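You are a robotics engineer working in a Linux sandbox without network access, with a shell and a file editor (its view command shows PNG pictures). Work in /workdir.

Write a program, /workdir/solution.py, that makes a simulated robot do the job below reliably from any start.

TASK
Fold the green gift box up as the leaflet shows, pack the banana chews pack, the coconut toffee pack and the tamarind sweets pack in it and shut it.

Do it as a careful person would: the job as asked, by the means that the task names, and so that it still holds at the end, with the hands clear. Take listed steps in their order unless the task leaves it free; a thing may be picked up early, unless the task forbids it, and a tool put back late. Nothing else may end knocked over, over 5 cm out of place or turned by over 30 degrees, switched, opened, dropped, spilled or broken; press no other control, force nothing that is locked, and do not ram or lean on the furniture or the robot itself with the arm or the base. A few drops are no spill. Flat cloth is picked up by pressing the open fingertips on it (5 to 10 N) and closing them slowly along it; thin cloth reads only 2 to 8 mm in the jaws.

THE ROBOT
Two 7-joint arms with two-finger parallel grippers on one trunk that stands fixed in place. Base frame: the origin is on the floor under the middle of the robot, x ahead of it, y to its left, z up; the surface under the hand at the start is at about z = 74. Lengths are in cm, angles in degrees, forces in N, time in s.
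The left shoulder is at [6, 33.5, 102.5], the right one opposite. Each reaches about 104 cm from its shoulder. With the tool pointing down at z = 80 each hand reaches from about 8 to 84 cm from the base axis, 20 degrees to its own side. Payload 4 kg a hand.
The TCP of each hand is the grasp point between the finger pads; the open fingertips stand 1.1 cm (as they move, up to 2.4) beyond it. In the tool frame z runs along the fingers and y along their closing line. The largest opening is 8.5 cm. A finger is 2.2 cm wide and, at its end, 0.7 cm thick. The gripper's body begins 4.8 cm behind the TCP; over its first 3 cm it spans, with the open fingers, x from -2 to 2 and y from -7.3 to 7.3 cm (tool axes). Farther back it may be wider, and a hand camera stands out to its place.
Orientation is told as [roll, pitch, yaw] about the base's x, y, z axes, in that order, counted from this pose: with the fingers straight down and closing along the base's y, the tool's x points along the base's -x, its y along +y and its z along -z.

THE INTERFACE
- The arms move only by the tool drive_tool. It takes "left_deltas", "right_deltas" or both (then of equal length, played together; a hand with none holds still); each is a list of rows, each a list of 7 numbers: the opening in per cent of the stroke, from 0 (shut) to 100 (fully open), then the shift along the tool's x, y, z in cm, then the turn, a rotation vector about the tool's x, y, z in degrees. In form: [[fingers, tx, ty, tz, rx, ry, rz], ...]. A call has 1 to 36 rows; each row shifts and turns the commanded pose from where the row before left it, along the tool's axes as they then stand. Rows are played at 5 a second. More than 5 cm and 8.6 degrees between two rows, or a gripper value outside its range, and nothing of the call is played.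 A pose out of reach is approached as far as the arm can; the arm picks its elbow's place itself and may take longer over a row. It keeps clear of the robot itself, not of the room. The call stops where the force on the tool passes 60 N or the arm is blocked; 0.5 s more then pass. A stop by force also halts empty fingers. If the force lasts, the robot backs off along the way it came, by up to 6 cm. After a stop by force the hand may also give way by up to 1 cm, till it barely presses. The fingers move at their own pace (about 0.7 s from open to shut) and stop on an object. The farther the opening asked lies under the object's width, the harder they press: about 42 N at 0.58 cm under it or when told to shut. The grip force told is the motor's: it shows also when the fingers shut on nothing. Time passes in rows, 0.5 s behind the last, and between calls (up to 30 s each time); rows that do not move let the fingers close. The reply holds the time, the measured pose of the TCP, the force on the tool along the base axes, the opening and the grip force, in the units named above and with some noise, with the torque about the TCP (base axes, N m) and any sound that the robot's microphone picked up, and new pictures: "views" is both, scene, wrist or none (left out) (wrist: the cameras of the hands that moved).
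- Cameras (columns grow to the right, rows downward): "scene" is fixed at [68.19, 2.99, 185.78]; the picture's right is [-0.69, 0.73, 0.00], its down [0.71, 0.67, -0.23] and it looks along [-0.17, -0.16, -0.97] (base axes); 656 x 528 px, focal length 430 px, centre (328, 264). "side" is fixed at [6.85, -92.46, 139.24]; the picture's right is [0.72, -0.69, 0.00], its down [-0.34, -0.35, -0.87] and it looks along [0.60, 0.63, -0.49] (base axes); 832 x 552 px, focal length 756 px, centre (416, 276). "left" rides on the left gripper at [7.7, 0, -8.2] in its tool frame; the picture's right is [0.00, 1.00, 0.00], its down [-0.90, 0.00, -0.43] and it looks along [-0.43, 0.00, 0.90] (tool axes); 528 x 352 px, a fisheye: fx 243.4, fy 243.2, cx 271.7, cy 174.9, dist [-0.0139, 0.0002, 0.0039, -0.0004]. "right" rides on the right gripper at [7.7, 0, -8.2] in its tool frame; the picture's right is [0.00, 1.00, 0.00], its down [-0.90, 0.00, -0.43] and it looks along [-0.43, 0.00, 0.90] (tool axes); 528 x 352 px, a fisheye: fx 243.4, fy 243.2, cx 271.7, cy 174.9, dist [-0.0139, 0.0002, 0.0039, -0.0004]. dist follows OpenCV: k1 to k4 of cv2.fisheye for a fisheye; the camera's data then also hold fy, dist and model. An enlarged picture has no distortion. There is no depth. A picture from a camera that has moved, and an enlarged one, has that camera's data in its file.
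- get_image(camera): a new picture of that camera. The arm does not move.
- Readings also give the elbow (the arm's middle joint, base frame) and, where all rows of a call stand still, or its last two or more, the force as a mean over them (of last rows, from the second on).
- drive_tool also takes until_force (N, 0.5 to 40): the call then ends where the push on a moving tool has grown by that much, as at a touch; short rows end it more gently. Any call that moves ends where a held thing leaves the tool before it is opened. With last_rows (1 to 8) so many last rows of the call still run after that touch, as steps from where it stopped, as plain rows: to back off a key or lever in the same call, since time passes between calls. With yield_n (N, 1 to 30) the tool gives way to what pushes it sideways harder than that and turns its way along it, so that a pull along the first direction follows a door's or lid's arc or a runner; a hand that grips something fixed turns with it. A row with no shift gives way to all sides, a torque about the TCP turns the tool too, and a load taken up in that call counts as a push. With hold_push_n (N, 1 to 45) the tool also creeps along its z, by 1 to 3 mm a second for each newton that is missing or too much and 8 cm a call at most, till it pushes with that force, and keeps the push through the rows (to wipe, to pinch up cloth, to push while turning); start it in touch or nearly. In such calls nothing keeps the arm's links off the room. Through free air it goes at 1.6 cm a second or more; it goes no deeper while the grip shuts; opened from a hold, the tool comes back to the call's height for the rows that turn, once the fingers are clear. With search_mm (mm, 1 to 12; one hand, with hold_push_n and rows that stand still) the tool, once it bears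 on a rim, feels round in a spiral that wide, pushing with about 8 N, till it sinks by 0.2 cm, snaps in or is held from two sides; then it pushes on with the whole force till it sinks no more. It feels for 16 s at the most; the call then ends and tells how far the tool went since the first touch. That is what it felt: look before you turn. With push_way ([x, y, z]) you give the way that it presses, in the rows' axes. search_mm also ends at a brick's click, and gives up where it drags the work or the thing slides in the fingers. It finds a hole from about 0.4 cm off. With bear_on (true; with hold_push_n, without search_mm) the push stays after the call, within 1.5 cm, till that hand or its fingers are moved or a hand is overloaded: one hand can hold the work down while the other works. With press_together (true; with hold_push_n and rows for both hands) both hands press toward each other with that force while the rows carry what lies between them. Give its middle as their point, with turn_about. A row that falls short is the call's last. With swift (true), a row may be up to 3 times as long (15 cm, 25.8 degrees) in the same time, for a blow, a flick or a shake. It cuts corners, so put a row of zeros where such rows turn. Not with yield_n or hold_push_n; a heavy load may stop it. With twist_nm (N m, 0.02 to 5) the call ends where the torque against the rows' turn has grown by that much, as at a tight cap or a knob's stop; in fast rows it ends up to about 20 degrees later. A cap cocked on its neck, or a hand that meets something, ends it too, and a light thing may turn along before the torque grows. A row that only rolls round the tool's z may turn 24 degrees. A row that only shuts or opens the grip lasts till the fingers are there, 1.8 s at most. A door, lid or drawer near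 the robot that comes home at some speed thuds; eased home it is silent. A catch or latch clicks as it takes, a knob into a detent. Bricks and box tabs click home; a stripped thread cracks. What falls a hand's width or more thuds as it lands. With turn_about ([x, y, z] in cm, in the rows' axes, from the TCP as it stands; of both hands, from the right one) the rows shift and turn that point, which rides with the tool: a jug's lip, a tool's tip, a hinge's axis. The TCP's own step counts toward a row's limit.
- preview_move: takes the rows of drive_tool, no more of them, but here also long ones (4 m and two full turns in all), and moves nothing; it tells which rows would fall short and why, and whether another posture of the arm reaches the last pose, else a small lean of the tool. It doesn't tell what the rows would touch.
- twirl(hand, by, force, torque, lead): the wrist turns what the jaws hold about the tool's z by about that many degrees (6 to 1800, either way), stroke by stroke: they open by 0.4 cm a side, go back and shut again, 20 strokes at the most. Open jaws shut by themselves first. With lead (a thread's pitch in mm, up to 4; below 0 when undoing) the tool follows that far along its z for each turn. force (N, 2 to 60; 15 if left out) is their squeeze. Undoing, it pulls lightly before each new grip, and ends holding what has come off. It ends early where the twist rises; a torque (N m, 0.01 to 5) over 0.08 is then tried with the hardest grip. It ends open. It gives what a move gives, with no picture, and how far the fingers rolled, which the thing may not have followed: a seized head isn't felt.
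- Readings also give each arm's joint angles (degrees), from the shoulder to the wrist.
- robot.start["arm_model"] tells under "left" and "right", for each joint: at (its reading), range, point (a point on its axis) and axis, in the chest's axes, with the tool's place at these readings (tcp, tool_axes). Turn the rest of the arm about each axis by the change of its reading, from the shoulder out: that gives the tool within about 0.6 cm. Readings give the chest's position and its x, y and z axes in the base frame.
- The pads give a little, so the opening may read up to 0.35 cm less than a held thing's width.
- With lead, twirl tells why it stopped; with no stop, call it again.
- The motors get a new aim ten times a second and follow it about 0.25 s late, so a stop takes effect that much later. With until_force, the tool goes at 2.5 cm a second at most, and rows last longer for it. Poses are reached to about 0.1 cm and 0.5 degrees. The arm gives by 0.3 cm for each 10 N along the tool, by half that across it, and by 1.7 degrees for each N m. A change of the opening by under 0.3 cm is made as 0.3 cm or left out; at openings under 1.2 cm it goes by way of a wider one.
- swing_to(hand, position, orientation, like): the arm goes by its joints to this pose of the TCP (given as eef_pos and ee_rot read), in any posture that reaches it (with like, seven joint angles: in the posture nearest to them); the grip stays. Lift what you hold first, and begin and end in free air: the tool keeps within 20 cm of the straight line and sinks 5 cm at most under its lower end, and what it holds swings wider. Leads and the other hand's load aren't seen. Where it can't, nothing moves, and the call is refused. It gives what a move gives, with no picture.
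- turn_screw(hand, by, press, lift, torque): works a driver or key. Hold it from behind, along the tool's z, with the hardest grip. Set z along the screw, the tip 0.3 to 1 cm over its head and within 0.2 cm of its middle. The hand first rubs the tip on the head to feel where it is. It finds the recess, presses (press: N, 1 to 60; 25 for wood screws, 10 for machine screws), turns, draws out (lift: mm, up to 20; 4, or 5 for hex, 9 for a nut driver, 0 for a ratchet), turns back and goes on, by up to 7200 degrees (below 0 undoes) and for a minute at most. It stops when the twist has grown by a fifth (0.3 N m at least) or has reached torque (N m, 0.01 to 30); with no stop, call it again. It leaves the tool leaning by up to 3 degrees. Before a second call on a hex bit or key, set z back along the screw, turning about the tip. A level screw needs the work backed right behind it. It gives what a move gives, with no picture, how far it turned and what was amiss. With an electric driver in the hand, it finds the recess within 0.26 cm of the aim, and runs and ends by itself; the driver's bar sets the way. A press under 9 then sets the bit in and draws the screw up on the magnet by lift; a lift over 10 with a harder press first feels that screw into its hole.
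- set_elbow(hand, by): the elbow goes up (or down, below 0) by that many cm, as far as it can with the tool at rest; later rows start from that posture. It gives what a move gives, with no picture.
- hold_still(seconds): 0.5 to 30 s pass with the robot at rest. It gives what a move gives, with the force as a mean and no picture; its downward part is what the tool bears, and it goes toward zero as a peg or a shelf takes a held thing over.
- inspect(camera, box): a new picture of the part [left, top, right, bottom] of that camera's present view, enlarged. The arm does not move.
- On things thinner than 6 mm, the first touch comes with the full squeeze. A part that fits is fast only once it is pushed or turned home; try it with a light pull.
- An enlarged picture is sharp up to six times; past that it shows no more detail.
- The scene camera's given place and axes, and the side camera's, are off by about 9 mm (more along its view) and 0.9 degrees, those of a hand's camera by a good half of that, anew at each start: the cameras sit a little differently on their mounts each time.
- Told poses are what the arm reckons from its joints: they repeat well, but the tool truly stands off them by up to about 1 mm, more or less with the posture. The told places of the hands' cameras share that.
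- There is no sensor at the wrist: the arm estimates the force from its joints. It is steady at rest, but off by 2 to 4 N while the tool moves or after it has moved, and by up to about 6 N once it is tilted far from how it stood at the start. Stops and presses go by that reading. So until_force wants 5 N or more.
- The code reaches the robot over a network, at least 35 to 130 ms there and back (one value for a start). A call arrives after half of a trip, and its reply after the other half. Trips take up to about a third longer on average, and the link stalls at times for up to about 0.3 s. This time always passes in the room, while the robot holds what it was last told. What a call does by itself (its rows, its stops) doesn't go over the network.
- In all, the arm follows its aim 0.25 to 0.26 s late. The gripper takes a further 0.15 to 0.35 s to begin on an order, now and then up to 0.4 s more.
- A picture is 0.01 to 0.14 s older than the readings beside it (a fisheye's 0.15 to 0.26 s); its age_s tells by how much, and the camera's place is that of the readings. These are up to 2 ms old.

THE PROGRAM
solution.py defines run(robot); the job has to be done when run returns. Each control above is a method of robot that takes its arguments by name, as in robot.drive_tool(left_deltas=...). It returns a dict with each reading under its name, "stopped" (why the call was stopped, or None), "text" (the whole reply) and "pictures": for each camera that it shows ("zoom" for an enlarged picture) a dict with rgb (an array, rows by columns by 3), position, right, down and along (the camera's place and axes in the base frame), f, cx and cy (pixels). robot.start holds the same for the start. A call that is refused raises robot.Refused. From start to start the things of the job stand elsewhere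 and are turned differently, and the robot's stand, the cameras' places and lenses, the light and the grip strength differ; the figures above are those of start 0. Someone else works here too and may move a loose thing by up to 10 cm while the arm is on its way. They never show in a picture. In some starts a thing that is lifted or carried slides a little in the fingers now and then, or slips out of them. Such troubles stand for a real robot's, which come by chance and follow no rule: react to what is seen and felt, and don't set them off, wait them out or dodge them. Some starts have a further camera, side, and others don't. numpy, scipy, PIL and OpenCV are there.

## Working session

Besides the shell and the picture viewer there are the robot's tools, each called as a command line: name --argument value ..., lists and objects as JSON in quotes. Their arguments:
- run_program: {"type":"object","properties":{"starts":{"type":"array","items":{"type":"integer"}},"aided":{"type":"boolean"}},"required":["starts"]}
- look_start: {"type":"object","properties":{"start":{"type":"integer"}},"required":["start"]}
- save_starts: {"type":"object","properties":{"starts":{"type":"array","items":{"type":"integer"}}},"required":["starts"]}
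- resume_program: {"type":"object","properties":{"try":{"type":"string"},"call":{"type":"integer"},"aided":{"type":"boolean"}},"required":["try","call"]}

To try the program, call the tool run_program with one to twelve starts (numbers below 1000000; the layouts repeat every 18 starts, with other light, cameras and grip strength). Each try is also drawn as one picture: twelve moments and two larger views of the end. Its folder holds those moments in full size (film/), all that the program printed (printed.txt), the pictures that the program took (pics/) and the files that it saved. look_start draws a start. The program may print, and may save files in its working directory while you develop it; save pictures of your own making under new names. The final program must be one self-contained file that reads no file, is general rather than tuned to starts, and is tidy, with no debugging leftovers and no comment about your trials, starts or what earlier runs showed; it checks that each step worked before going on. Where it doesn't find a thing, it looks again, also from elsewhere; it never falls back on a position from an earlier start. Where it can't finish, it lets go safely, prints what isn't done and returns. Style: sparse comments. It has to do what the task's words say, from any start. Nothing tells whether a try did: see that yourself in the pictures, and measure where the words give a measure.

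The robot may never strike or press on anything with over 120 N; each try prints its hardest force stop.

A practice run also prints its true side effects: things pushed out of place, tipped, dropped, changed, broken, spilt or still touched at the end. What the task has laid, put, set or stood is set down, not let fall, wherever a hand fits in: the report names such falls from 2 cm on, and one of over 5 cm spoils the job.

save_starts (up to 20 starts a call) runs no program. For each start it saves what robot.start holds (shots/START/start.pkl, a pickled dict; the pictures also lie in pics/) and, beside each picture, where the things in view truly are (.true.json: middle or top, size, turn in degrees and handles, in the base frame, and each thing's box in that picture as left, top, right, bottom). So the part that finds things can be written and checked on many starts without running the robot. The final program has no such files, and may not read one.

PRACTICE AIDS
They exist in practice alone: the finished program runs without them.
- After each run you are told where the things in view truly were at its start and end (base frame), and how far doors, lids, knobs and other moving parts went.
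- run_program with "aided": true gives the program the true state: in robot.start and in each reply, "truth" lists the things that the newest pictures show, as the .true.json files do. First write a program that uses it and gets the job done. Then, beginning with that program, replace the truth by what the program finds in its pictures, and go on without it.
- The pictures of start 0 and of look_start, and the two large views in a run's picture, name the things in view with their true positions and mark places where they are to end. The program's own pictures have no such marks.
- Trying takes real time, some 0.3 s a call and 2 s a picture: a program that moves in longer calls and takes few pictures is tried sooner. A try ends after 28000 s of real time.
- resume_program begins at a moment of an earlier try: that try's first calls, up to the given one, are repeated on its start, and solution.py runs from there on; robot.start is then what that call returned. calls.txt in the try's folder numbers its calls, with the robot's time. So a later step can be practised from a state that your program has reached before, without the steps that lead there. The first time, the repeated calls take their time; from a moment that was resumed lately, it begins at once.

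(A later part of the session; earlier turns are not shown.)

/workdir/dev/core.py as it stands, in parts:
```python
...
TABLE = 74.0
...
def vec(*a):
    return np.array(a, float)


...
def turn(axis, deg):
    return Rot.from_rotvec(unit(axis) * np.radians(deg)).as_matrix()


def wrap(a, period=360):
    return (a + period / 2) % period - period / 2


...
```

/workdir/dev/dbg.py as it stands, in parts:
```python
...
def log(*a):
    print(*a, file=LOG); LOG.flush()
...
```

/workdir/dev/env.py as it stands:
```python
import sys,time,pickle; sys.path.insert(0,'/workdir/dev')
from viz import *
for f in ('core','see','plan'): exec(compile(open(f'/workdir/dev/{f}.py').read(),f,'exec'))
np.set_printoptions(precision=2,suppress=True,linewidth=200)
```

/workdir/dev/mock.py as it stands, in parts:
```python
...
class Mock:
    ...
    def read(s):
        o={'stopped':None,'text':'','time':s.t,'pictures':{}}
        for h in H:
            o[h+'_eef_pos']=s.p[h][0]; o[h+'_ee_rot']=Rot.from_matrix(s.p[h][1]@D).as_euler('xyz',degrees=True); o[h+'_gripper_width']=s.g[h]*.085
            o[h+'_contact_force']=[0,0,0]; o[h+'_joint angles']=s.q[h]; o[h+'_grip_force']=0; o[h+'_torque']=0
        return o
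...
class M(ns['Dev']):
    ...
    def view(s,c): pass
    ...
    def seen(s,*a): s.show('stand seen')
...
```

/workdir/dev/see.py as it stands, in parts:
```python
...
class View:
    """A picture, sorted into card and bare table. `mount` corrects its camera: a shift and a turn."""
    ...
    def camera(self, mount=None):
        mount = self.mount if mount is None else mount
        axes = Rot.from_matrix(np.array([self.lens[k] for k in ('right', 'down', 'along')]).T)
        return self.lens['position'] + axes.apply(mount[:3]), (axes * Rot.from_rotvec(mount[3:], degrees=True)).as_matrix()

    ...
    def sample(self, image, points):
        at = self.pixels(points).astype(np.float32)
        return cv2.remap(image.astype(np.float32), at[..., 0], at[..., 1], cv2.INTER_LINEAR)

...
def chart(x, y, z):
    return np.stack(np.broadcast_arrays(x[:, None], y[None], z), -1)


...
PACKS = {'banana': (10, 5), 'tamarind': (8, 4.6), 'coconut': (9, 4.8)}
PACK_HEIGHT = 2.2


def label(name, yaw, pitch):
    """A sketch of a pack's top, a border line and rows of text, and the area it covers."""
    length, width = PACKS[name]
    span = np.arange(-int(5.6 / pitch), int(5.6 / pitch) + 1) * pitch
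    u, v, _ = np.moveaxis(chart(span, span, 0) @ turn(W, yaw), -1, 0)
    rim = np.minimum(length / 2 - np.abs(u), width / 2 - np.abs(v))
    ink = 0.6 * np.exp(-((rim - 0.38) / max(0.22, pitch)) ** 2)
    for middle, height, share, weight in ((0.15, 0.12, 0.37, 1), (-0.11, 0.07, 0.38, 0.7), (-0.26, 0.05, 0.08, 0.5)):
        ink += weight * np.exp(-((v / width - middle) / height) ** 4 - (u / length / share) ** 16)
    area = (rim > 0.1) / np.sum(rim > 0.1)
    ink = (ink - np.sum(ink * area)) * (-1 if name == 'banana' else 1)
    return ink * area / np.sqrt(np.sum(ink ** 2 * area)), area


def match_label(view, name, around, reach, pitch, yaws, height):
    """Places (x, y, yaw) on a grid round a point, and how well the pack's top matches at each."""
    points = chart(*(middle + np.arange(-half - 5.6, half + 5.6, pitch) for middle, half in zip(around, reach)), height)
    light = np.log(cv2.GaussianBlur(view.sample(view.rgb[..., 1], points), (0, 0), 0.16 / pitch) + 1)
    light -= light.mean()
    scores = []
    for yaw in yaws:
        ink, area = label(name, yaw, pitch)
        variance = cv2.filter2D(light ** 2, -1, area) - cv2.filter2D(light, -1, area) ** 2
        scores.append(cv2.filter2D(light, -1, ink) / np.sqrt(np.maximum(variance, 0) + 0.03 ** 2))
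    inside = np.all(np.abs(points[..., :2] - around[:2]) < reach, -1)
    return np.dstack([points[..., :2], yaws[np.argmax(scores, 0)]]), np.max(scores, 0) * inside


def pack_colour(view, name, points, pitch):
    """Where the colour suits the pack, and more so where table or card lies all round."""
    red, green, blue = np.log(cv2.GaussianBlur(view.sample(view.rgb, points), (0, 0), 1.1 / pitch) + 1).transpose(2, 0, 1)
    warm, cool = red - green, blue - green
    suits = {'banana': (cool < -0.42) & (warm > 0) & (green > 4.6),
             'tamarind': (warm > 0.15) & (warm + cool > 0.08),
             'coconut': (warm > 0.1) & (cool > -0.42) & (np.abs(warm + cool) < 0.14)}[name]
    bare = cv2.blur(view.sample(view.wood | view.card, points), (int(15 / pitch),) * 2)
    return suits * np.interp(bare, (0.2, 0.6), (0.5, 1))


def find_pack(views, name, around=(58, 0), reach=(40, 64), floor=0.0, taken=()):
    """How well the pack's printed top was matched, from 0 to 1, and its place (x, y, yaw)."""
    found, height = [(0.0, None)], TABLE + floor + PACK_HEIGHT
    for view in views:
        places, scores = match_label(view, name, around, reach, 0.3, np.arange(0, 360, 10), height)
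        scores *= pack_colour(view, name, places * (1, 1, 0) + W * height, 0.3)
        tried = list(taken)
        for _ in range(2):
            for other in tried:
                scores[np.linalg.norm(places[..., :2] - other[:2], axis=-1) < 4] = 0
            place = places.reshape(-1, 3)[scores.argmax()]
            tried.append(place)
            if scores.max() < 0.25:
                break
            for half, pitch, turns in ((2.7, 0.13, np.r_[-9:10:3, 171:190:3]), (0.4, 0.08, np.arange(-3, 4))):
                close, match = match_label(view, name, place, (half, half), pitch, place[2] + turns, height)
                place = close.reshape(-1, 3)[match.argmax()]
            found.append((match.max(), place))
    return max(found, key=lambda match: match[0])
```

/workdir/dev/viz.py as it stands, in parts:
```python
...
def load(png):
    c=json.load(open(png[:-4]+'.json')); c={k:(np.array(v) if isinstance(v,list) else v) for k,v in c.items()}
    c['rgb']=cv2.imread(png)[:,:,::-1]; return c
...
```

```bash
cd /workdir; python3 - <<'E'
import glob,re,numpy as np
for r in sorted(glob.glob('runs/047_*'),key=lambda r:int(r.split('start')[1])):
    L=open(r+'/log.txt').read().split('\n'); out=[]
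    for l in L:
        if 'CARRY' in l:
            v=np.array([[float(x) for x in m.split()] for m in re.findall(r'\[(.*?)\]',l)]); t=re.findall(r't(\d+)g',l); g=re.findall(r'g(\d\.\d+)',l)
            out.append(l if np.ptp(v,axis=0).max()>0.25 or max(map(int,t))>3 and l.split()[2]!='banana' else f'{l.split()[2][:3]} ok t{max(map(int,t))} g{g[0]}-{g[-1]}')
        elif re.match(r'#\d+ (banana|coco|tama)',l):
            m=float(l.split()[2]); e=[float(x) for x in re.findall(r'err\[(.*?)\]',l)[0].split()] if 'err' in l else [9,9,9]
            if m<0.62 or np.hypot(*e[:2])>0.6: out.append(l)
        elif '>>' in l or 'FAIL' in l or 'Error' in l: out.append(l[:140])
    print(r[-7:],' | '.join(out))
E
```

```text
_start2 ban ok t0 g4.99-4.99 | #26 tamarind 0.58 [50.4 -34.0 257.0] err[-0.5 -0.2 1.0] | #30 tamarind 0.60 [50.5 -34.0 257.0] err[-0.4 -0.2 1.0] | #34 tamarind 0.61 [51.8 -34.3 77.0] err[0.9 -0.5 1.0] | tam ok t0 g4.61-4.61 | #48 tamarind 0.56 [52.8 -34.5 78.0] err[1.0 -0.5 1.0] | coc ok t0 g4.81-4.81
_start3 ban ok t0 g5.03-5.03 | tam ok t0 g4.59-4.59 | coc ok t0 g4.79-4.79
_start4 ban ok t0 g5.01-5.01 | tam ok t0 g4.59-4.59 | coc ok t0 g4.79-4.79
_start5 ban ok t0 g4.99-4.99 | #26 tamarind 0.55 [45.9 -30.1 66.0] err[1.4 -1.1 1.0] | #30 tamarind 0.56 [45.9 -30.2 65.0] err[1.4 -1.2 0.0] | #34 tamarind 0.51 [45.4 -31.0 65.0] err[0.9 -2.0 0.0] | #38 tamarind 0.54 [46.0 -30.2 65.0] err[1.5 -1.2 0.0] | #42 tamarind 0.56 [45.9 -30.2 65.0] err[1.4 -1.2 0.0] | FAILED tamarind the tamarind pack was not found | coc ok t0 g4.80-4.80
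_start6 ban ok t0 g5.00-5.00 | tam ok t0 g4.59-4.59 | coc ok t0 g4.81-4.81
_start7 ban ok t0 g4.99-4.99 | tam ok t0 g4.60-4.60 | coc ok t0 g4.81-4.81
_start8 ban ok t0 g4.99-4.99 | tam ok t0 g4.59-4.59 | coc ok t0 g4.80-4.80
start10 #6 banana 0.78 [42.8 37.9 342.0] err[-0.9 0.1 0.0] | #6 coconut 0.79 [59.6 30.8 454.0] err[-0.8 0.0 0.0] | ban ok t0 g4.99-4.99 | #22 banana 0.78 [43.1 38.1 342.0] err[-0.7 0.2 0.0] | #26 tamarind 0.55 [58.1 -35.9 50.0] err[1.2 -0.8 0.0] | #30 tamarind 0.54 [58.1 -35.9 50.0] err[1.2 -0.8 0.0] | #34 tamarind 0.54 [57.3 -36.7 50.0] err[0.4 -1.6 0.0] | #38 tamarind 0.55 [58.2 -35.9 51.0] err[1.3 -0.8 1.0] | #42 tamarind 0.55 [58.1 -35.9 50.0] err[1.2 -0.8 0.0] | FAILED tamarind the tamarind pack was not found | coc ok t0 g4.80-4.80 | #62 coconut 0.77 [60.2 30.2 454.0] err[-0.2 -0.6 0.0]
start11 ban ok t0 g4.99-4.99 | tam ok t0 g4.60-4.60 | coc ok t0 g4.80-4.80
start12 ban ok t0 g4.99-4.99 | #34 tamarind 0.54 [49.3 -44.0 31.0] err[-0.0 -1.6 0.0] | #38 tamarind 0.53 [49.3 -44.0 31.0] err[-0.0 -1.6 0.0] | #42 tamarind 0.54 [49.2 -44.0 31.0] err[-0.1 -1.6 0.0] | #46 tamarind 0.53 [49.4 -44.0 31.0] err[0.1 -1.6 0.0] | #50 tamarind 0.53 [49.3 -44.0 31.0] err[0.0 -1.6 0.0] | FAILED tamarind the tamarind pack was not found | coc ok t0 g4.80-4.80
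start13 ban ok t0 g5.00-5.00 | tam ok t0 g4.60-4.60 | coc ok t0 g4.80-4.80
start14 ban ok t0 g5.04-5.04 | tam ok t0 g4.61-4.61 | #44 coconut 0.78 [33.7 26.5 265.0] err[0.5 -0.4 -1.0] | coc ok t0 g4.80-4.80 | #58 coconut 0.77 [34.2 26.4 264.0] err[0.5 -0.5 -1.0]
```

```bash
cd /workdir; cat > tmp/collect.py <<'E'
import pickle,glob,cv2,numpy as np,sys
S=[]
for r in sorted(glob.glob('runs/047_*'))+['runs/046_start1','runs/046_start9']:
    f=open(r+'/replies.pkl','rb'); k=0; last=None
    while 1:
        try: n,o=pickle.load(f)
        except EOFError: break
        if 'left_eef_pos' in o: last=o
        if n=='get_image':
            for c,p in o['pictures'].items():
                for t in o.get('truth',[]):
                    nm=t['name'].split()[0]
                    if nm in('banana','tamarind','coconut'):
                        d=np.array(t['centre'])-p['position']; dist=np.linalg.norm(d)
                        if c!='scene' and dist<32 and d@p['along']>0.75*dist: S.append(dict(run=r,k=k,cam=c,name=nm,pic=p,centre=t['centre'],yaw=t['yaw'],tilt=t['tilt'],held=t['centre'][2]>77))
        k+=1
pickle.dump(S,open('tmp/close.pkl','wb')); print(len(S),sum(s['held'] for s in S))
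E
python3 tmp/collect.py; cat > tmp/t5.py <<'E'
exec(open('/workdir/dev/env.py').read())
S=pickle.load(open('/workdir/tmp/close.pkl','rb')); seen=set(); ims=[]
for s in sorted(S,key=lambda s:s['name']):
    if s['held'] or (s['run'],s['name']) in seen: continue
    seen.add((s['run'],s['name'])); v=View(dict(s['pic'],rgb=cv2.imdecode(s['pic']['rgb'],1)),np.zeros(6))
    P=chart(np.arange(-5,5,0.07),np.arange(-7,7,0.07),0)[...,[1,0,2]]@turn(W,s['yaw']).T+vec(*s['centre'][:2],s['centre'][2]+1.1)
    ims.append(np.clip(v.sample(v.rgb,P),0,255).astype(np.uint8)[::-1,:,::-1])
while len(ims)%7: ims.append(ims[0]*0)
cv2.imwrite('/workdir/tmp/m.png',np.vstack([np.hstack(ims[i:i+7]) for i in range(0,len(ims),7)]))
E
python3 tmp/t5.py
```

```text
262 71
```

View /workdir/tmp/m.png

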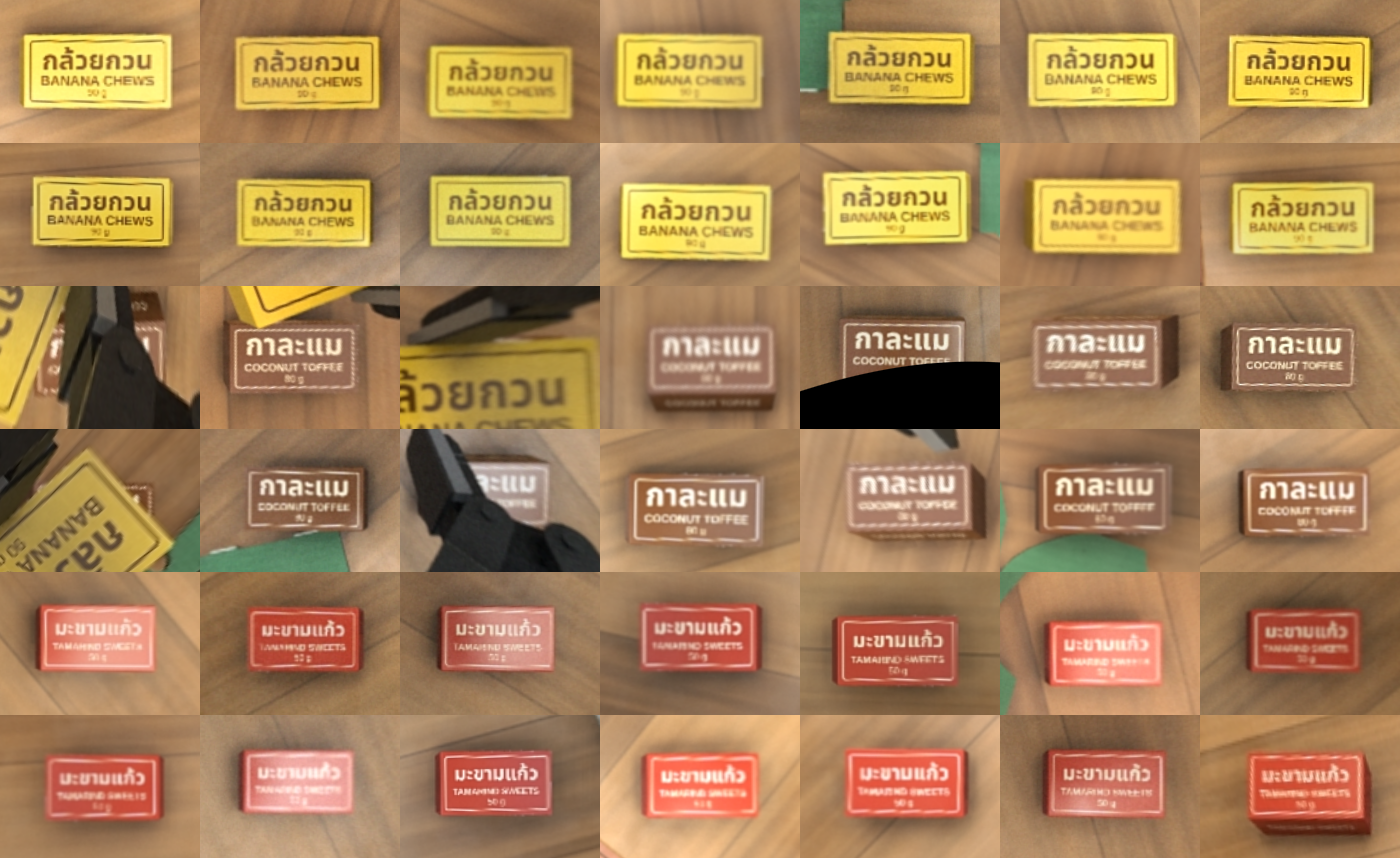

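```bash
cd /workdir; cp dev/see.py dev/old/see_046.py; python3 - <<'E'
p='dev/see.py'; s=open(p).read()
a=s.index('def label('); b=s.index('def pack_colour')
s=s[:a]+'''def label(name, yaw, pitch):
    """A sketch of a pack's top, a border line and rows of text, then the ways that even light may vary over it."""
    length, width = PACKS[name]
    span = np.arange(-int(5.6 / pitch), int(5.6 / pitch) + 1) * pitch
    u, v, _ = np.moveaxis(chart(span, span, 0) @ turn(W, yaw), -1, 0)
    rim = np.minimum(length / 2 - np.abs(u), width / 2 - np.abs(v))
    ink = 0.6 * np.exp(-((rim - 0.38) / max(0.22, pitch)) ** 2)
    for middle, height, share, weight in ((0.15, 0.12, 0.37, 1), (-0.11, 0.07, 0.38, 0.7), (-0.26, 0.05, 0.08, 0.5)):
        ink += weight * np.exp(-((v / width - middle) / height) ** 4 - (u / length / share) ** 16)
    area = (rim > 0.1) / np.sum(rim > 0.1)
    shades = [shade / np.sqrt(np.sum(shade ** 2 * area)) for shade in (u ** 0, u, v)]
    ink = (ink - sum(shade * np.sum(ink * shade * area) for shade in shades)) * (-1 if name == 'banana' else 1)
    return ink * area / np.sqrt(np.sum(ink ** 2 * area)), area, [shade * area for shade in shades]


def match_label(view, name, around, reach, pitch, yaws, height):
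    """Places (x, y, yaw) on a grid round a point, and how well the pack's top matches at each."""
    points = chart(*(middle + np.arange(-half - 5.6, half + 5.6, pitch) for middle, half in zip(around, reach)), height)
    light = np.log(cv2.GaussianBlur(view.sample(view.rgb[..., 1], points), (0, 0), 0.16 / pitch) + 1)
    light -= light.mean()
    scores = []
    for yaw in yaws:
        ink, area, shades = label(name, yaw, pitch)
        variance = cv2.filter2D(light ** 2, -1, area) - sum(cv2.filter2D(light, -1, shade) ** 2 for shade in shades)
        scores.append(cv2.filter2D(light, -1, ink) / np.sqrt(np.maximum(variance, 0) + 0.03 ** 2))
    inside = np.all(np.abs(points[..., :2] - around[:2]) < reach, -1)
    return np.dstack([points[..., :2], yaws[np.argmax(scores, 0)]]), np.max(scores, 0) * inside


'''+s[b:]
open(p,'w').write(s)
E
cat > tmp/t6.py <<'E'
exec(open('/workdir/dev/env.py').read())
from multiprocessing import Pool
S=[s for s in pickle.load(open('/workdir/tmp/close.pkl','rb')) if not s['held'] and not s['tilt'] and s['centre'][2]<75.6]
S=[s for s in S if np.linalg.norm((vec(*s['centre'])-s['pic']['position'])[:2])<12]
def f(s):
    cv2.setNumThreads(1)
    v=View(dict(s['pic'],rgb=cv2.imdecode(s['pic']['rgb'],1)),np.zeros(6)); t=time.time()
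    m,p=find_pack([v],s['name'],vec(*s['centre'][:2])+(2,-1),(14,14))
    return s['run'][5:],s['k'],s['name'],m,(np.linalg.norm(p[:2]-s['centre'][:2]),wrap(p[2]-s['yaw'])) if m else (99,0),time.time()-t
with Pool(2) as P: R=P.map(f,S)
for n in PACKS: print(n,sum(r[2]==n for r in R),np.percentile([r[3] for r in R if r[2]==n],[0,10,50,100]),np.percentile([r[4][0] for r in R if r[2]==n],[50,90,100]))
for r in R:
    if r[3]<0.62 or r[4][0]>0.8 or abs(r[4][1])>4: print(r[:3],np.r_[r[3],r[4]])
print(np.mean([r[5] for r in R]))
E
python3 tmp/t6.py
```

```text
banana 49 [0.45 0.54 0.74 0.78] [ 0.68  3.66 17.07]
tamarind 42 [0.63 0.64 0.71 0.86] [0.71 1.73 1.84]
coconut 44 [0.46 0.5  0.76 0.79] [ 0.4   8.62 18.14]
('047_start10', 26, 'tamarind') [   0.68    1.73 -180.  ]
('047_start10', 30, 'tamarind') [   0.69    1.73 -180.  ]
('047_start10', 38, 'tamarind') [   0.7     1.84 -180.  ]
('047_start10', 42, 'tamarind') [   0.69    1.73 -180.  ]
('047_start12', 8, 'banana') [ 0.75  0.85 -1.  ]
('047_start12', 16, 'banana') [0.74 0.83 0.  ]
('047_start12', 34, 'tamarind') [   0.65    1.65 -180.  ]
('047_start12', 38, 'tamarind') [   0.64    1.61 -180.  ]
('047_start12', 42, 'tamarind') [   0.69    1.64 -180.  ]
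('047_start12', 46, 'tamarind') [   0.64    1.76 -180.  ]
('047_start12', 50, 'tamarind') [   0.65    1.68 -180.  ]
('047_start12', 56, 'coconut') [ 0.79  0.92 -1.  ]
('047_start13', 22, 'banana') [ 0.74  0.8  -1.  ]
('047_start14', 14, 'coconut') [   0.62    1.8  -179.  ]
('047_start14', 17, 'coconut') [   0.64    1.93 -180.  ]
('047_start14', 40, 'tamarind') [0.79 0.85 0.  ]
('047_start2', 14, 'coconut') [ 0.5   8.61 14.  ]
('047_start2', 17, 'coconut') [ 0.5   8.62 14.  ]
('047_start2', 26, 'tamarind') [0.69 0.91 1.  ]
('047_start2', 30, 'tamarind') [0.72 0.91 1.  ]
('047_start2', 34, 'tamarind') [   0.73    0.7  -179.  ]
('047_start2', 48, 'tamarind') [0.71 0.8  0.  ]
('047_start2', 58, 'banana') [0.55 1.1  4.  ]
('047_start2', 61, 'banana') [0.54 1.14 4.  ]
('047_start3', 50, 'banana') [ 0.53  3.98 -2.  ]
('047_start3', 53, 'banana') [ 0.53  3.86 -1.  ]
('047_start4', 8, 'banana') [0.56 3.55 0.  ]
('047_start4', 22, 'banana') [0.56 3.64 0.  ]
('047_start5', 8, 'banana') [  0.55   3.71 179.  ]
('047_start5', 22, 'banana') [  0.55   3.64 179.  ]
('047_start5', 26, 'tamarind') [   0.63    1.63 -180.  ]
('047_start5', 30, 'tamarind') [   0.64    1.63 -179.  ]
('047_start5', 34, 'tamarind') [   0.63    1.61 -180.  ]
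('047_start5', 38, 'tamarind') [   0.63    1.68 -180.  ]
('047_start5', 42, 'tamarind') [   0.65    1.65 -180.  ]
('047_start6', 14, 'coconut') [  0.47  12.45 130.  ]
('047_start6', 17, 'coconut') [  0.47  12.41 130.  ]
('047_start7', 44, 'coconut') [  0.67   0.89 179.  ]
('047_start7', 58, 'coconut') [  0.69   0.77 179.  ]
('047_start8', 14, 'coconut') [ 0.46 18.03 72.  ]
('047_start8', 17, 'coconut') [ 0.46 18.14 72.  ]
('046_start1', 258, 'tamarind') [  0.69   1.6  179.  ]
('046_start1', 266, 'tamarind') [   0.66    1.53 -180.  ]
('046_start9', 18, 'banana') [   0.56    3.55 -179.  ]
('046_start9', 26, 'banana') [   0.55    3.42 -180.  ]
('046_start9', 225, 'banana') [  0.49   3.5  179.  ]
('046_start9', 244, 'banana') [ 0.48  6.78 90.  ]
('046_start9', 317, 'banana') [  0.45  17.07 176.  ]
1.1217961576249864
```

```bash
cd /workdir; python3 - <<'E'
p='dev/see.py'; s=open(p).read()
a=s.index('def label(')
s=s[:a]+'''def sketch(size, yaw, pitch, slant):
    """The area round a pack, and patterns that make up its look: ground, top, the flanks seen at a slant, print."""
    span = np.arange(-int(6.8 / pitch), int(6.8 / pitch) + 1) * pitch
    local = [(chart(span, span, 0) - slant * size[2] * t) @ turn(W, yaw) for t in (0, 0.5, 1)]
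    rims = [np.min(vec(*size[:2]) / 2 - np.abs(points[..., :2]), -1) for points in local]
    top, body = (np.clip(0.5 + rim / max(0.3, pitch), 0, 1) for rim in (rims[0], np.max(rims, 0)))
    u, v, _ = np.moveaxis(local[0] / size, -1, 0)
    ink = 0.6 * np.exp(-((rims[0] - 0.38) / max(0.22, pitch)) ** 2)
    for middle, height, share, weight in ((0.15, 0.12, 0.37, 1), (-0.11, 0.07, 0.38, 0.7), (-0.26, 0.05, 0.08, 0.5)):
        ink += weight * np.exp(-((v - middle) / height) ** 4 - (u / share) ** 16)
    area = np.max(rims, 0) > -1
    patterns = np.stack([area, top, ink, body] if slant.any() else [area, top, ink], -1) * area[..., None]
    patterns = np.linalg.qr(patterns.reshape(area.size, -1))[0].reshape(patterns.shape) / np.sqrt(area.sum())
    return area / area.sum(), np.moveaxis(patterns, -1, 0)


def match_pack(view, size, around, reach, pitch, yaws, height):
    """Places (x, y, yaw) on a grid round a point, and the share of the picture there that a pack would explain."""
    points = chart(*(middle + np.arange(-half - 6.8, half + 6.8, pitch) for middle, half in zip(around, reach)), height)
    light = np.log(cv2.GaussianBlur(view.sample(view.rgb, points), (0, 0), 0.16 / pitch) + 1)
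    light = light - (1 - BRIGHT) * light.mean(2, keepdims=True)
    light -= light.mean((0, 1))
    toward = view.camera()[0] - (*around[:2], height)
    slant = toward * (1, 1, 0) / (toward[2] + size[2]) * (max(reach) < 20)
    scores = []
    for yaw in yaws:
        area, patterns = sketch(size, yaw, pitch, slant)
        ground, *parts = (np.sum(cv2.filter2D(light, -1, pattern) ** 2, 2) for pattern in patterns)
        scores.append(sum(parts) / (np.maximum(cv2.filter2D(np.sum(light ** 2, 2), -1, area) - ground, 0) + 0.03 ** 2))
    inside = np.all(np.abs(points[..., :2] - around[:2]) < reach, -1)
    return np.dstack([points[..., :2], yaws[np.argmax(scores, 0)]]), np.max(scores, 0) * inside

BRIGHT = 0.5

'''+s[s.index('def pack_colour'):s.index('def find_pack')]+'''def find_pack(views, name, around=(58, 0), reach=(40, 64), floor=0.0, taken=()):
    """How well the pack was matched, from 0 to 1, and its place (x, y, yaw)."""
    size = *PACKS[name], PACK_HEIGHT
    found, height = [(0.0, None)], TABLE + floor + size[2]
    for view in views:
        places, scores = match_pack(view, size, around, reach, 0.4, np.arange(0, 360, 15), height)
        scores *= pack_colour(view, name, places * (1, 1, 0) + W * height, 0.4)
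        tried = list(taken)
        for _ in range(2):
            for other in tried:
                scores[np.linalg.norm(places[..., :2] - other[:2], axis=-1) < 4] = 0
            place = places.reshape(-1, 3)[scores.argmax()]
            tried.append(place)
            if scores.max() < 0.2:
                break
            for half, pitch, turns in ((2, 0.2, np.r_[-12:13:4, 168:193:4]), (0.4, 0.1, np.arange(-3, 4))):
                close, match = match_pack(view, size, place, (half, half), pitch, place[2] + turns, height)
                place = close.reshape(-1, 3)[match.argmax()]
            found.append((match.max(), place))
    return max(found, key=lambda match: match[0])
'''
open(p,'w').write(s)
E
sed -i 's/r\[4\]\[0\]>0.8 or abs(r\[4\]\[1\])>4/r[4][0]>1 or abs(wrap(r[4][1],180))>4/' tmp/t6.py; python3 tmp/t6.py; cat tmp/t3.py | head -30
```

```text
banana 49 [0.16 0.46 0.69 0.85] [ 0.58  2.63 14.76]
tamarind 42 [0.58 0.59 0.67 0.82] [0.32 0.6  0.95]
coconut 44 [0.15 0.22 0.23 0.74] [12.01 18.58 20.56]
('047_start10', 48, 'coconut') [  0.23  10.66 102.  ]
('047_start10', 62, 'coconut') [  0.21  11.81 -89.  ]
('047_start11', 14, 'coconut') [0.44 0.41 1.  ]
('047_start11', 17, 'coconut') [0.43 0.41 1.  ]
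('047_start11', 44, 'coconut') [   0.23   19.94 -106.  ]
('047_start11', 58, 'coconut') [   0.22   18.54 -105.  ]
('047_start12', 38, 'tamarind') [ 0.61  0.28 -1.  ]
('047_start12', 42, 'tamarind') [ 0.61  0.22 -1.  ]
('047_start12', 46, 'tamarind') [ 0.59  0.36 -1.  ]
('047_start12', 50, 'tamarind') [ 0.61  0.28 -1.  ]
('047_start12', 56, 'coconut') [ 0.27 13.87 81.  ]
('047_start12', 70, 'coconut') [ 0.27 13.37 82.  ]
('047_start13', 44, 'coconut') [0.52 0.7  0.  ]
('047_start13', 58, 'coconut') [0.15 6.61 1.  ]
('047_start14', 14, 'coconut') [  0.3   18.82 -87.  ]
('047_start14', 17, 'coconut') [  0.29  20.56 -88.  ]
('047_start14', 44, 'coconut') [  0.23  12.42 -96.  ]
('047_start14', 58, 'coconut') [ 0.29 11.71 91.  ]
('047_start2', 14, 'coconut') [  0.23  12.18 -14.  ]
('047_start2', 17, 'coconut') [  0.23  12.13 -13.  ]
('047_start2', 52, 'coconut') [  0.22  15.45 101.  ]
('047_start2', 58, 'banana') [  0.16   4.6  -81.  ]
('047_start2', 61, 'banana') [ 0.17  4.67 99.  ]
('047_start2', 66, 'coconut') [  0.22  15.56 102.  ]
('047_start3', 44, 'coconut') [ 0.23 11.32 90.  ]
('047_start3', 58, 'coconut') [ 0.23 10.99 91.  ]
('047_start4', 44, 'coconut') [   0.24   17.18 -105.  ]
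('047_start4', 58, 'coconut') [   0.23   17.12 -103.  ]
('047_start5', 48, 'coconut') [  0.23  11.54 -94.  ]
('047_start5', 62, 'coconut') [ 0.23 12.44 97.  ]
('047_start6', 14, 'coconut') [  0.21  11.88 130.  ]
('047_start6', 17, 'coconut') [  0.23  14.92 127.  ]
('047_start6', 44, 'coconut') [  0.24  11.51 -91.  ]
('047_start6', 58, 'coconut') [  0.24  11.05 -90.  ]
('047_start7', 44, 'coconut') [  0.23  12.4  -96.  ]
('047_start7', 58, 'coconut') [  0.23  14.42 100.  ]
('047_start8', 14, 'coconut') [   0.25   14.09 -153.  ]
('047_start8', 17, 'coconut') [ 0.25 13.95 27.  ]
('047_start8', 44, 'coconut') [ 0.23 16.89 77.  ]
('047_start8', 58, 'coconut') [   0.24   20.35 -106.  ]
('046_start1', 8, 'coconut') [   0.29    9.8  -179.  ]
('046_start1', 16, 'coconut') [0.56 0.28 0.  ]
('046_start1', 244, 'coconut') [  0.22  11.31 -90.  ]
('046_start1', 258, 'tamarind') [  0.58   0.5  179.  ]
('046_start1', 262, 'tamarind') [ 0.58  0.4  -1.  ]
('046_start1', 266, 'tamarind') [   0.61    0.4  -180.  ]
('046_start1', 270, 'tamarind') [ 0.59  0.4  -1.  ]
('046_start1', 274, 'tamarind') [ 0.59  0.4  -1.  ]
('046_start9', 8, 'coconut') [ 0.23 18.59 76.  ]
('046_start9', 16, 'coconut') [ 0.22 11.39 88.  ]
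('046_start9', 18, 'banana') [0.62 0.36 0.  ]
('046_start9', 26, 'banana') [   0.63   10.21 -180.  ]
('046_start9', 104, 'banana') [0.51 1.17 2.  ]
('046_start9', 123, 'banana') [0.56 1.14 0.  ]
('046_start9', 142, 'banana') [0.5  1.24 0.  ]
('046_start9', 156, 'banana') [0.52 1.14 2.  ]
('046_start9', 170, 'banana') [0.52 1.26 0.  ]
('046_start9', 186, 'banana') [0.5  1.26 0.  ]
('046_start9', 208, 'banana') [0.49 1.36 2.  ]
('046_start9', 225, 'banana') [0.35 2.14 0.  ]
('046_start9', 244, 'banana') [0.34 2.04 0.  ]
('046_start9', 283, 'banana') [  0.69  10.31 179.  ]
('046_start9', 297, 'coconut') [ 0.23 11.59 94.  ]
('046_start9', 317, 'banana') [ 0.2  14.76 16.  ]
('046_start9', 317, 'coconut') [ 0.28 11.85 89.  ]
1.5873925509276214
exec(open('/workdir/dev/env.py').read())
for k in range(int(sys.argv[1]),int(sys.argv[2])):
    t0=time.time(); T=truth(k)
    vs=[View(load(f'shots/{k}/pics/000_{c}.png'),np.zeros(6)) for c in ('scene','left','right')]
    p,sc=find_blank(vs); fit(vs,p,{},calibrate=True); s=f'{k:2}'
    for key in PACKS:
        t=next(t for n,t in T.items() if key in n and n.endswith('pack')); s+=' |'
        for v in vs:
            sc,p=find_pack([v],key); e=np.hypot(*(p[:2]-t['centre'][:2])) if sc else 9
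            s+=f' {sc*100:2.0f}'+(f'({e:.1f},{wrap(p[2]-t["yaw"],180):2.0f})' if e<3 else ' XXXXXXX')
    print(s,f'{time.time()-t0:.0f}s',flush=True)
```

```bash
cd /workdir; cp dev/old/see_046.py dev/see.py; python3 - <<'E'
p='dev/see.py'; s=open(p).read()
s=s.replace("""    area = (rim > 0.1) / np.sum(rim > 0.1)
    ink = (ink - np.sum(ink * area)) * (-1 if name == 'banana' else 1)
""","""    area = (rim > -RING) / np.sum(rim > -RING)
    ink -= np.sum(ink * area)
""")
s=s.replace("""    light = np.log(cv2.GaussianBlur(view.sample(view.rgb[..., 1], points), (0, 0), 0.16 / pitch) + 1)
    light -= light.mean()
""","""    light = np.log(view.sample(view.rgb[..., 1], points) + 1) * (-1 if name == 'banana' else 1)
    strokes = cv2.morphologyEx(light, cv2.MORPH_TOPHAT, cv2.getStructuringElement(cv2.MORPH_ELLIPSE, (int(HAT / pitch) | 1,) * 2))
    light = cv2.GaussianBlur(strokes, (0, 0), BLUR / pitch)
""")
s=s.replace("PACK_HEIGHT = 2.2\n","PACK_HEIGHT = 2.2\nimport os; RING, HAT, BLUR = eval(os.environ.get('PP', '0.5,1.5,0.16'))\n")
open(p,'w').write(s)
E
cat > tmp/t6.py <<'E'
exec(open('/workdir/dev/env.py').read())
from multiprocessing import Pool
S=[s for s in pickle.load(open('/workdir/tmp/close.pkl','rb')) if not s['held'] and not s['tilt'] and s['centre'][2]<75.6]
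S=[s for s in S if np.linalg.norm((vec(*s['centre'])-s['pic']['position'])[:2])<8 and s['pic']['position'][2]<100 and not(s['run'][5:8]=='047' and s['k'] in(14,17,58,61) and np.linalg.norm(vec(*s['centre'])-s['pic']['position']-s['pic']['along']*23)>7)]
def f(s):
    cv2.setNumThreads(1)
    v=View(dict(s['pic'],rgb=cv2.imdecode(s['pic']['rgb'],1)),np.zeros(6)); t=time.time()
    m,p=find_pack([v],s['name'],vec(*s['centre'][:2])+(2,-1),(14,14))
    j=find_pack([v],s['name'],vec(*s['centre'][:2])+(2,-1),(20,20),taken=[vec(*s['centre'])+turn(W,s['yaw'])@U*d for d in(-4,0,4)])
    return s['run'][5:],s['k'],s['name'],m,(np.linalg.norm(p[:2]-s['centre'][:2]),wrap(p[2]-s['yaw'])) if m else (99,0),time.time()-t,j[0]*(j[0] and np.linalg.norm(j[1][:2]-s['centre'][:2])>6)
with Pool(2) as P: R=P.map(f,S)
for n in PACKS: print(n,sum(r[2]==n for r in R),np.percentile([r[3] for r in R if r[2]==n],[0,10,50,100]),np.percentile([r[4][0] for r in R if r[2]==n],[50,90,100]),'junk',np.percentile([r[6] for r in R if r[2]==n],[50,90,100]))
for r in R:
    if r[3]<0.55 or r[4][0]>1.1 or abs(wrap(r[4][1],180))>4: print(r[:3],np.r_[r[3],r[4]])
E
for pp in 0.5,1.5,0.16 -0.1,1.5,0.16 0.5,1.0,0.2; do echo $pp; PP=$pp python3 tmp/t6.py | head -12; done
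```

```text
0.5,1.5,0.16
banana 25 [0.47 0.49 0.6  0.69] [0.52 1.57 1.68] junk [0.   0.44 0.49]
tamarind 30 [0.69 0.71 0.8  0.89] [0.34 0.6  0.88] junk [0.   0.   0.57]
coconut 28 [0.62 0.77 0.83 0.86] [ 0.37  0.89 16.21] junk [0.64 0.66 0.69]
('047_start12', 30, 'banana') [ 0.55  0.9  -1.  ]
('047_start14', 22, 'banana') [  0.6    1.68 179.  ]
('047_start2', 58, 'banana') [0.49 0.37 0.  ]
('047_start2', 61, 'banana') [ 0.47  1.58 19.  ]
('047_start4', 8, 'banana') [  0.65   1.55 179.  ]
('047_start4', 22, 'banana') [  0.64   1.51 179.  ]
('047_start5', 8, 'banana') [ 0.49  0.54 -1.  ]
('047_start5', 22, 'banana') [ 0.5   0.64 -2.  ]
('047_start6', 8, 'banana') [0.48 0.31 0.  ]
-0.1,1.5,0.16
banana 25 [0.58 0.7  0.76 0.8 ] [0.29 0.73 0.86] junk [0.   0.45 0.5 ]
tamarind 30 [0.59 0.62 0.74 0.85] [0.34 0.61 0.93] junk [0.   0.   0.48]
coconut 28 [0.63 0.69 0.76 0.8 ] [ 0.35  0.87 11.23] junk [0.63 0.65 0.67]
('047_start8', 14, 'coconut') [  0.63  11.23 -58.  ]
('047_start8', 17, 'coconut') [  0.63  11.09 -58.  ]
0.5,1.0,0.2
banana 25 [0.59 0.6  0.67 0.77] [0.42 0.72 0.89] junk [0.  0.  0.6]
tamarind 30 [0.69 0.69 0.77 0.88] [0.37 0.6  0.88] junk [0. 0. 0.]
coconut 28 [0.43 0.77 0.81 0.85] [0.35 0.89 1.19] junk [0.   0.45 0.53]
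('047_start8', 14, 'coconut') [0.44 1.16 0.  ]
('047_start8', 17, 'coconut') [0.43 1.19 0.  ]
```

```bash
cd /workdir; cat > tmp/t7.py <<'E'
exec(open('/workdir/dev/env.py').read())
from multiprocessing import Pool
import glob
S=[]
for r in sorted(glob.glob('/workdir/runs/047_*'))+['/workdir/runs/046_start1','/workdir/runs/046_start9']:
    L=pickle.load(open(r+'/looks.pkl','rb')); f=open(r+'/replies.pkl','rb'); T={}
    for k in range(7): T.update({t['name'].split()[0]:t for t in pickle.load(f)[1].get('truth',[])})
    for v,m in L['views'][:3]: S.append((r[-11:],v,m,T))
def f(s):
    cv2.setNumThreads(1); r,v,m,T=s; v=View(dict(v,rgb=cv2.imdecode(v['rgb'],1)),m); out=[]
    for n in PACKS:
        sc,p=find_pack([v],n); out.append((sc,np.linalg.norm(p[:2]-T[n]['centre'][:2]) if sc else 99))
    return out
with Pool(2) as P: R=np.array(P.map(f,S)).reshape(-1,3,3,2)
for j,n in enumerate(PACKS):
    good=R[:,:,j,0]*(R[:,:,j,1]<1.3); bad=R[:,:,j,0]*(R[:,:,j,1]>=1.3)
    print(n,'scene',np.sort(good[:,0]).round(2),'\n  hand',np.sort(good[:,1:].max(1)).round(2),'\n  bad',np.sort(bad.ravel())[-5:])
E
for pp in 0.5,1.0,0.2 0.2,1.3,0.2; do echo $pp; PP=$pp python3 tmp/t7.py; done;  PP=0.2,1.3,0.2 python3 tmp/t6.py | head
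```

```text
0.5,1.0,0.2
banana scene [0.   0.   0.   0.   0.   0.52 0.6  0.65 0.74 0.75 0.75 0.77 0.79 0.8 ] 
  hand [0.   0.51 0.52 0.52 0.55 0.56 0.57 0.6  0.61 0.63 0.66 0.69 0.71 0.72] 
  bad [0.3  0.3  0.36 0.44 0.5 ]
tamarind scene [0.   0.63 0.69 0.74 0.77 0.77 0.78 0.78 0.8  0.84 0.86 0.86 0.86 0.9 ] 
  hand [0.6  0.64 0.65 0.67 0.69 0.71 0.73 0.74 0.74 0.75 0.75 0.75 0.75 0.79] 
  bad [0.   0.   0.51 0.57 0.59]
coconut scene [0.   0.   0.71 0.74 0.75 0.76 0.77 0.79 0.8  0.83 0.83 0.84 0.85 0.85] 
  hand [0.   0.54 0.56 0.59 0.61 0.62 0.63 0.64 0.65 0.66 0.67 0.67 0.68 0.72] 
  bad [0.67 0.67 0.68 0.68 0.79]
0.2,1.3,0.2
banana scene [0.   0.   0.   0.   0.   0.54 0.71 0.72 0.76 0.77 0.78 0.79 0.79 0.81] 
  hand [0.57 0.64 0.65 0.65 0.66 0.67 0.68 0.71 0.71 0.71 0.72 0.74 0.76 0.77] 
  bad [0.47 0.48 0.49 0.52 0.55]
tamarind scene [0.   0.7  0.76 0.79 0.8  0.8  0.83 0.84 0.86 0.86 0.87 0.87 0.89 0.9 ] 
  hand [0.71 0.72 0.76 0.77 0.78 0.78 0.82 0.83 0.83 0.83 0.83 0.84 0.84 0.85] 
  bad [0.   0.38 0.52 0.58 0.58]
coconut scene [0.   0.   0.75 0.75 0.77 0.77 0.78 0.79 0.81 0.82 0.82 0.82 0.83 0.84] 
  hand [0.   0.61 0.64 0.65 0.66 0.66 0.67 0.68 0.68 0.69 0.7  0.71 0.73 0.74] 
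  bad [0.56 0.58 0.58 0.62 0.62]
banana 25 [0.56 0.62 0.71 0.78] [0.37 0.7  0.86] junk [0.   0.   0.43]
tamarind 30 [0.63 0.66 0.77 0.86] [0.35 0.59 0.85] junk [0.   0.   0.52]
coconut 28 [0.58 0.74 0.8  0.82] [ 0.37  0.89 16.13] junk [0.63 0.64 0.66]
('047_start8', 14, 'coconut') [ 0.58 16.13 80.  ]
('047_start8', 17, 'coconut') [ 0.6  16.09 79.  ]
```

```bash
cd /workdir; cp dev/old/see_046.py dev/see.py; echo orig; python3 tmp/t7.py;  python3 tmp/t6.py | head -3; python3 - <<'E'
p='dev/see.py'; s=open(p).read()
a=s.index('def label('); b=s.index('def pack_colour')
s=s[:a]+'''def label(name, yaw, pitch, margin):
    """A sketch of a pack's top, a border line and rows of text, and the area it covers with a margin."""
    length, width = PACKS[name]
    span = np.arange(-int(5.8 / pitch), int(5.8 / pitch) + 1) * pitch
    u, v, _ = np.moveaxis(chart(span, span, 0) @ turn(W, yaw), -1, 0)
    rim = np.minimum(length / 2 - np.abs(u), width / 2 - np.abs(v))
    ink = 0.6 * np.exp(-((rim - 0.38) / max(0.22, pitch)) ** 2)
    for middle, height, share, weight in ((0.15, 0.12, 0.37, 1), (-0.11, 0.07, 0.38, 0.7), (-0.26, 0.05, 0.08, 0.5)):
        ink += weight * np.exp(-((v / width - middle) / height) ** 4 - (u / length / share) ** 16)
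    area = (rim > -margin) / np.sum(rim > -margin)
    ink -= np.sum(ink * area)
    return ink * area / np.sqrt(np.sum(ink ** 2 * area)), area


def match_label(view, name, around, reach, pitch, yaws, height):
    """Places (x, y, yaw) on a grid round a point, and how well the pack's top matches at each."""
    points = chart(*(middle + np.arange(-half - 5.8, half + 5.8, pitch) for middle, half in zip(around, reach)), height)
    light = np.log(view.sample(view.rgb[..., 1], points) + 1) * (-1 if name == 'banana' else 1)
    strokes = cv2.morphologyEx(light, cv2.MORPH_TOPHAT, cv2.getStructuringElement(cv2.MORPH_ELLIPSE, (int(HAT / pitch) | 1,) * 2))
    scores = np.zeros((len(yaws), *light.shape))
    for image, margin, weight in ((light, -0.1, 1 - WT), (strokes, RING, WT)):
        image = cv2.GaussianBlur(image - image.mean(), (0, 0), 0.2 / pitch)
        for score, yaw in zip(scores, yaws):
            ink, area = label(name, yaw, pitch, margin)
            variance = cv2.filter2D(image ** 2, -1, area) - cv2.filter2D(image, -1, area) ** 2
            score += weight * cv2.filter2D(image, -1, ink) / np.sqrt(np.maximum(variance, 0) + 0.03 ** 2)
    inside = np.all(np.abs(points[..., :2] - around[:2]) < reach, -1)
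    return np.dstack([points[..., :2], yaws[scores.argmax(0)]]), scores.max(0) * inside


'''+s[b:]
s=s.replace("PACK_HEIGHT = 2.2\n","PACK_HEIGHT = 2.2\nimport os; RING, HAT, WT = eval(os.environ.get('PP', '0.5,1.5,0.16'))\n")
open(p,'w').write(s)
E
for pp in 0.3,1.3,0.6; do echo $pp; PP=$pp python3 tmp/t7.py;  PP=$pp python3 tmp/t6.py | head; done
```

```text
orig
banana scene [0.   0.   0.   0.   0.   0.   0.68 0.71 0.71 0.72 0.75 0.76 0.77 0.78] 
  hand [0.67 0.69 0.71 0.72 0.73 0.73 0.73 0.73 0.74 0.76 0.77 0.78 0.78 0.8 ] 
  bad [0.47 0.48 0.52 0.52 0.53]
tamarind scene [0.   0.48 0.6  0.64 0.65 0.68 0.78 0.81 0.82 0.84 0.85 0.85 0.86 0.87] 
  hand [0.62 0.68 0.7  0.77 0.78 0.79 0.8  0.8  0.83 0.84 0.84 0.84 0.85 0.86] 
  bad [0.   0.42 0.47 0.54 0.6 ]
coconut scene [0.   0.   0.75 0.76 0.77 0.78 0.78 0.79 0.79 0.8  0.8  0.8  0.8  0.81] 
  hand [0.69 0.69 0.7  0.71 0.72 0.73 0.73 0.75 0.75 0.76 0.77 0.78 0.78 0.81] 
  bad [0.   0.44 0.47 0.51 0.51]
banana 25 [0.5  0.55 0.7  0.78] [0.26 0.81 0.92] junk [0.   0.47 0.52]
tamarind 30 [0.53 0.53 0.57 0.86] [1.18 1.86 1.98] junk [0.   0.37 0.4 ]
coconut 28 [0.46 0.68 0.75 0.79] [ 0.4   0.88 14.84] junk [0.46 0.49 0.5 ]
0.3,1.3,0.6
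banana scene [0.   0.   0.   0.   0.36 0.5  0.66 0.68 0.72 0.74 0.75 0.77 0.78 0.78] 
  hand [0.6  0.64 0.66 0.67 0.67 0.67 0.67 0.7  0.72 0.72 0.72 0.74 0.75 0.77] 
  bad [0.46 0.46 0.46 0.48 0.48]
tamarind scene [0.   0.62 0.63 0.68 0.73 0.73 0.79 0.82 0.84 0.84 0.86 0.86 0.87 0.88] 
  hand [0.63 0.72 0.73 0.75 0.76 0.79 0.8  0.82 0.83 0.84 0.84 0.84 0.84 0.85] 
  bad [0.   0.   0.27 0.43 0.55]
coconut scene [0.   0.   0.76 0.77 0.77 0.78 0.79 0.79 0.8  0.81 0.82 0.82 0.82 0.82] 
  hand [0.54 0.67 0.67 0.67 0.68 0.69 0.69 0.7  0.72 0.73 0.73 0.73 0.76 0.77] 
  bad [0.4  0.47 0.52 0.55 0.56]
Still running in the background as job /tmp/bash_jobs.1000/eb8aadb41ce9 (pid 6994).
```

```bash
cd /workdir; tail -n 12 /tmp/bash_jobs.1000/eb8aadb41ce9/stdout | tail -n 6
```

```text
('047_start12', 38, 'tamarind') [0.53 0.33 0.  ]
('047_start12', 46, 'tamarind') [0.54 0.41 0.  ]
('047_start12', 50, 'tamarind') [0.53 0.33 0.  ]
('047_start2', 58, 'banana') [0.41 1.29 3.  ]
('047_start2', 61, 'banana') [0.42 1.44 4.  ]
('047_start5', 8, 'banana') [ 0.55  0.34 -1.  ]
```

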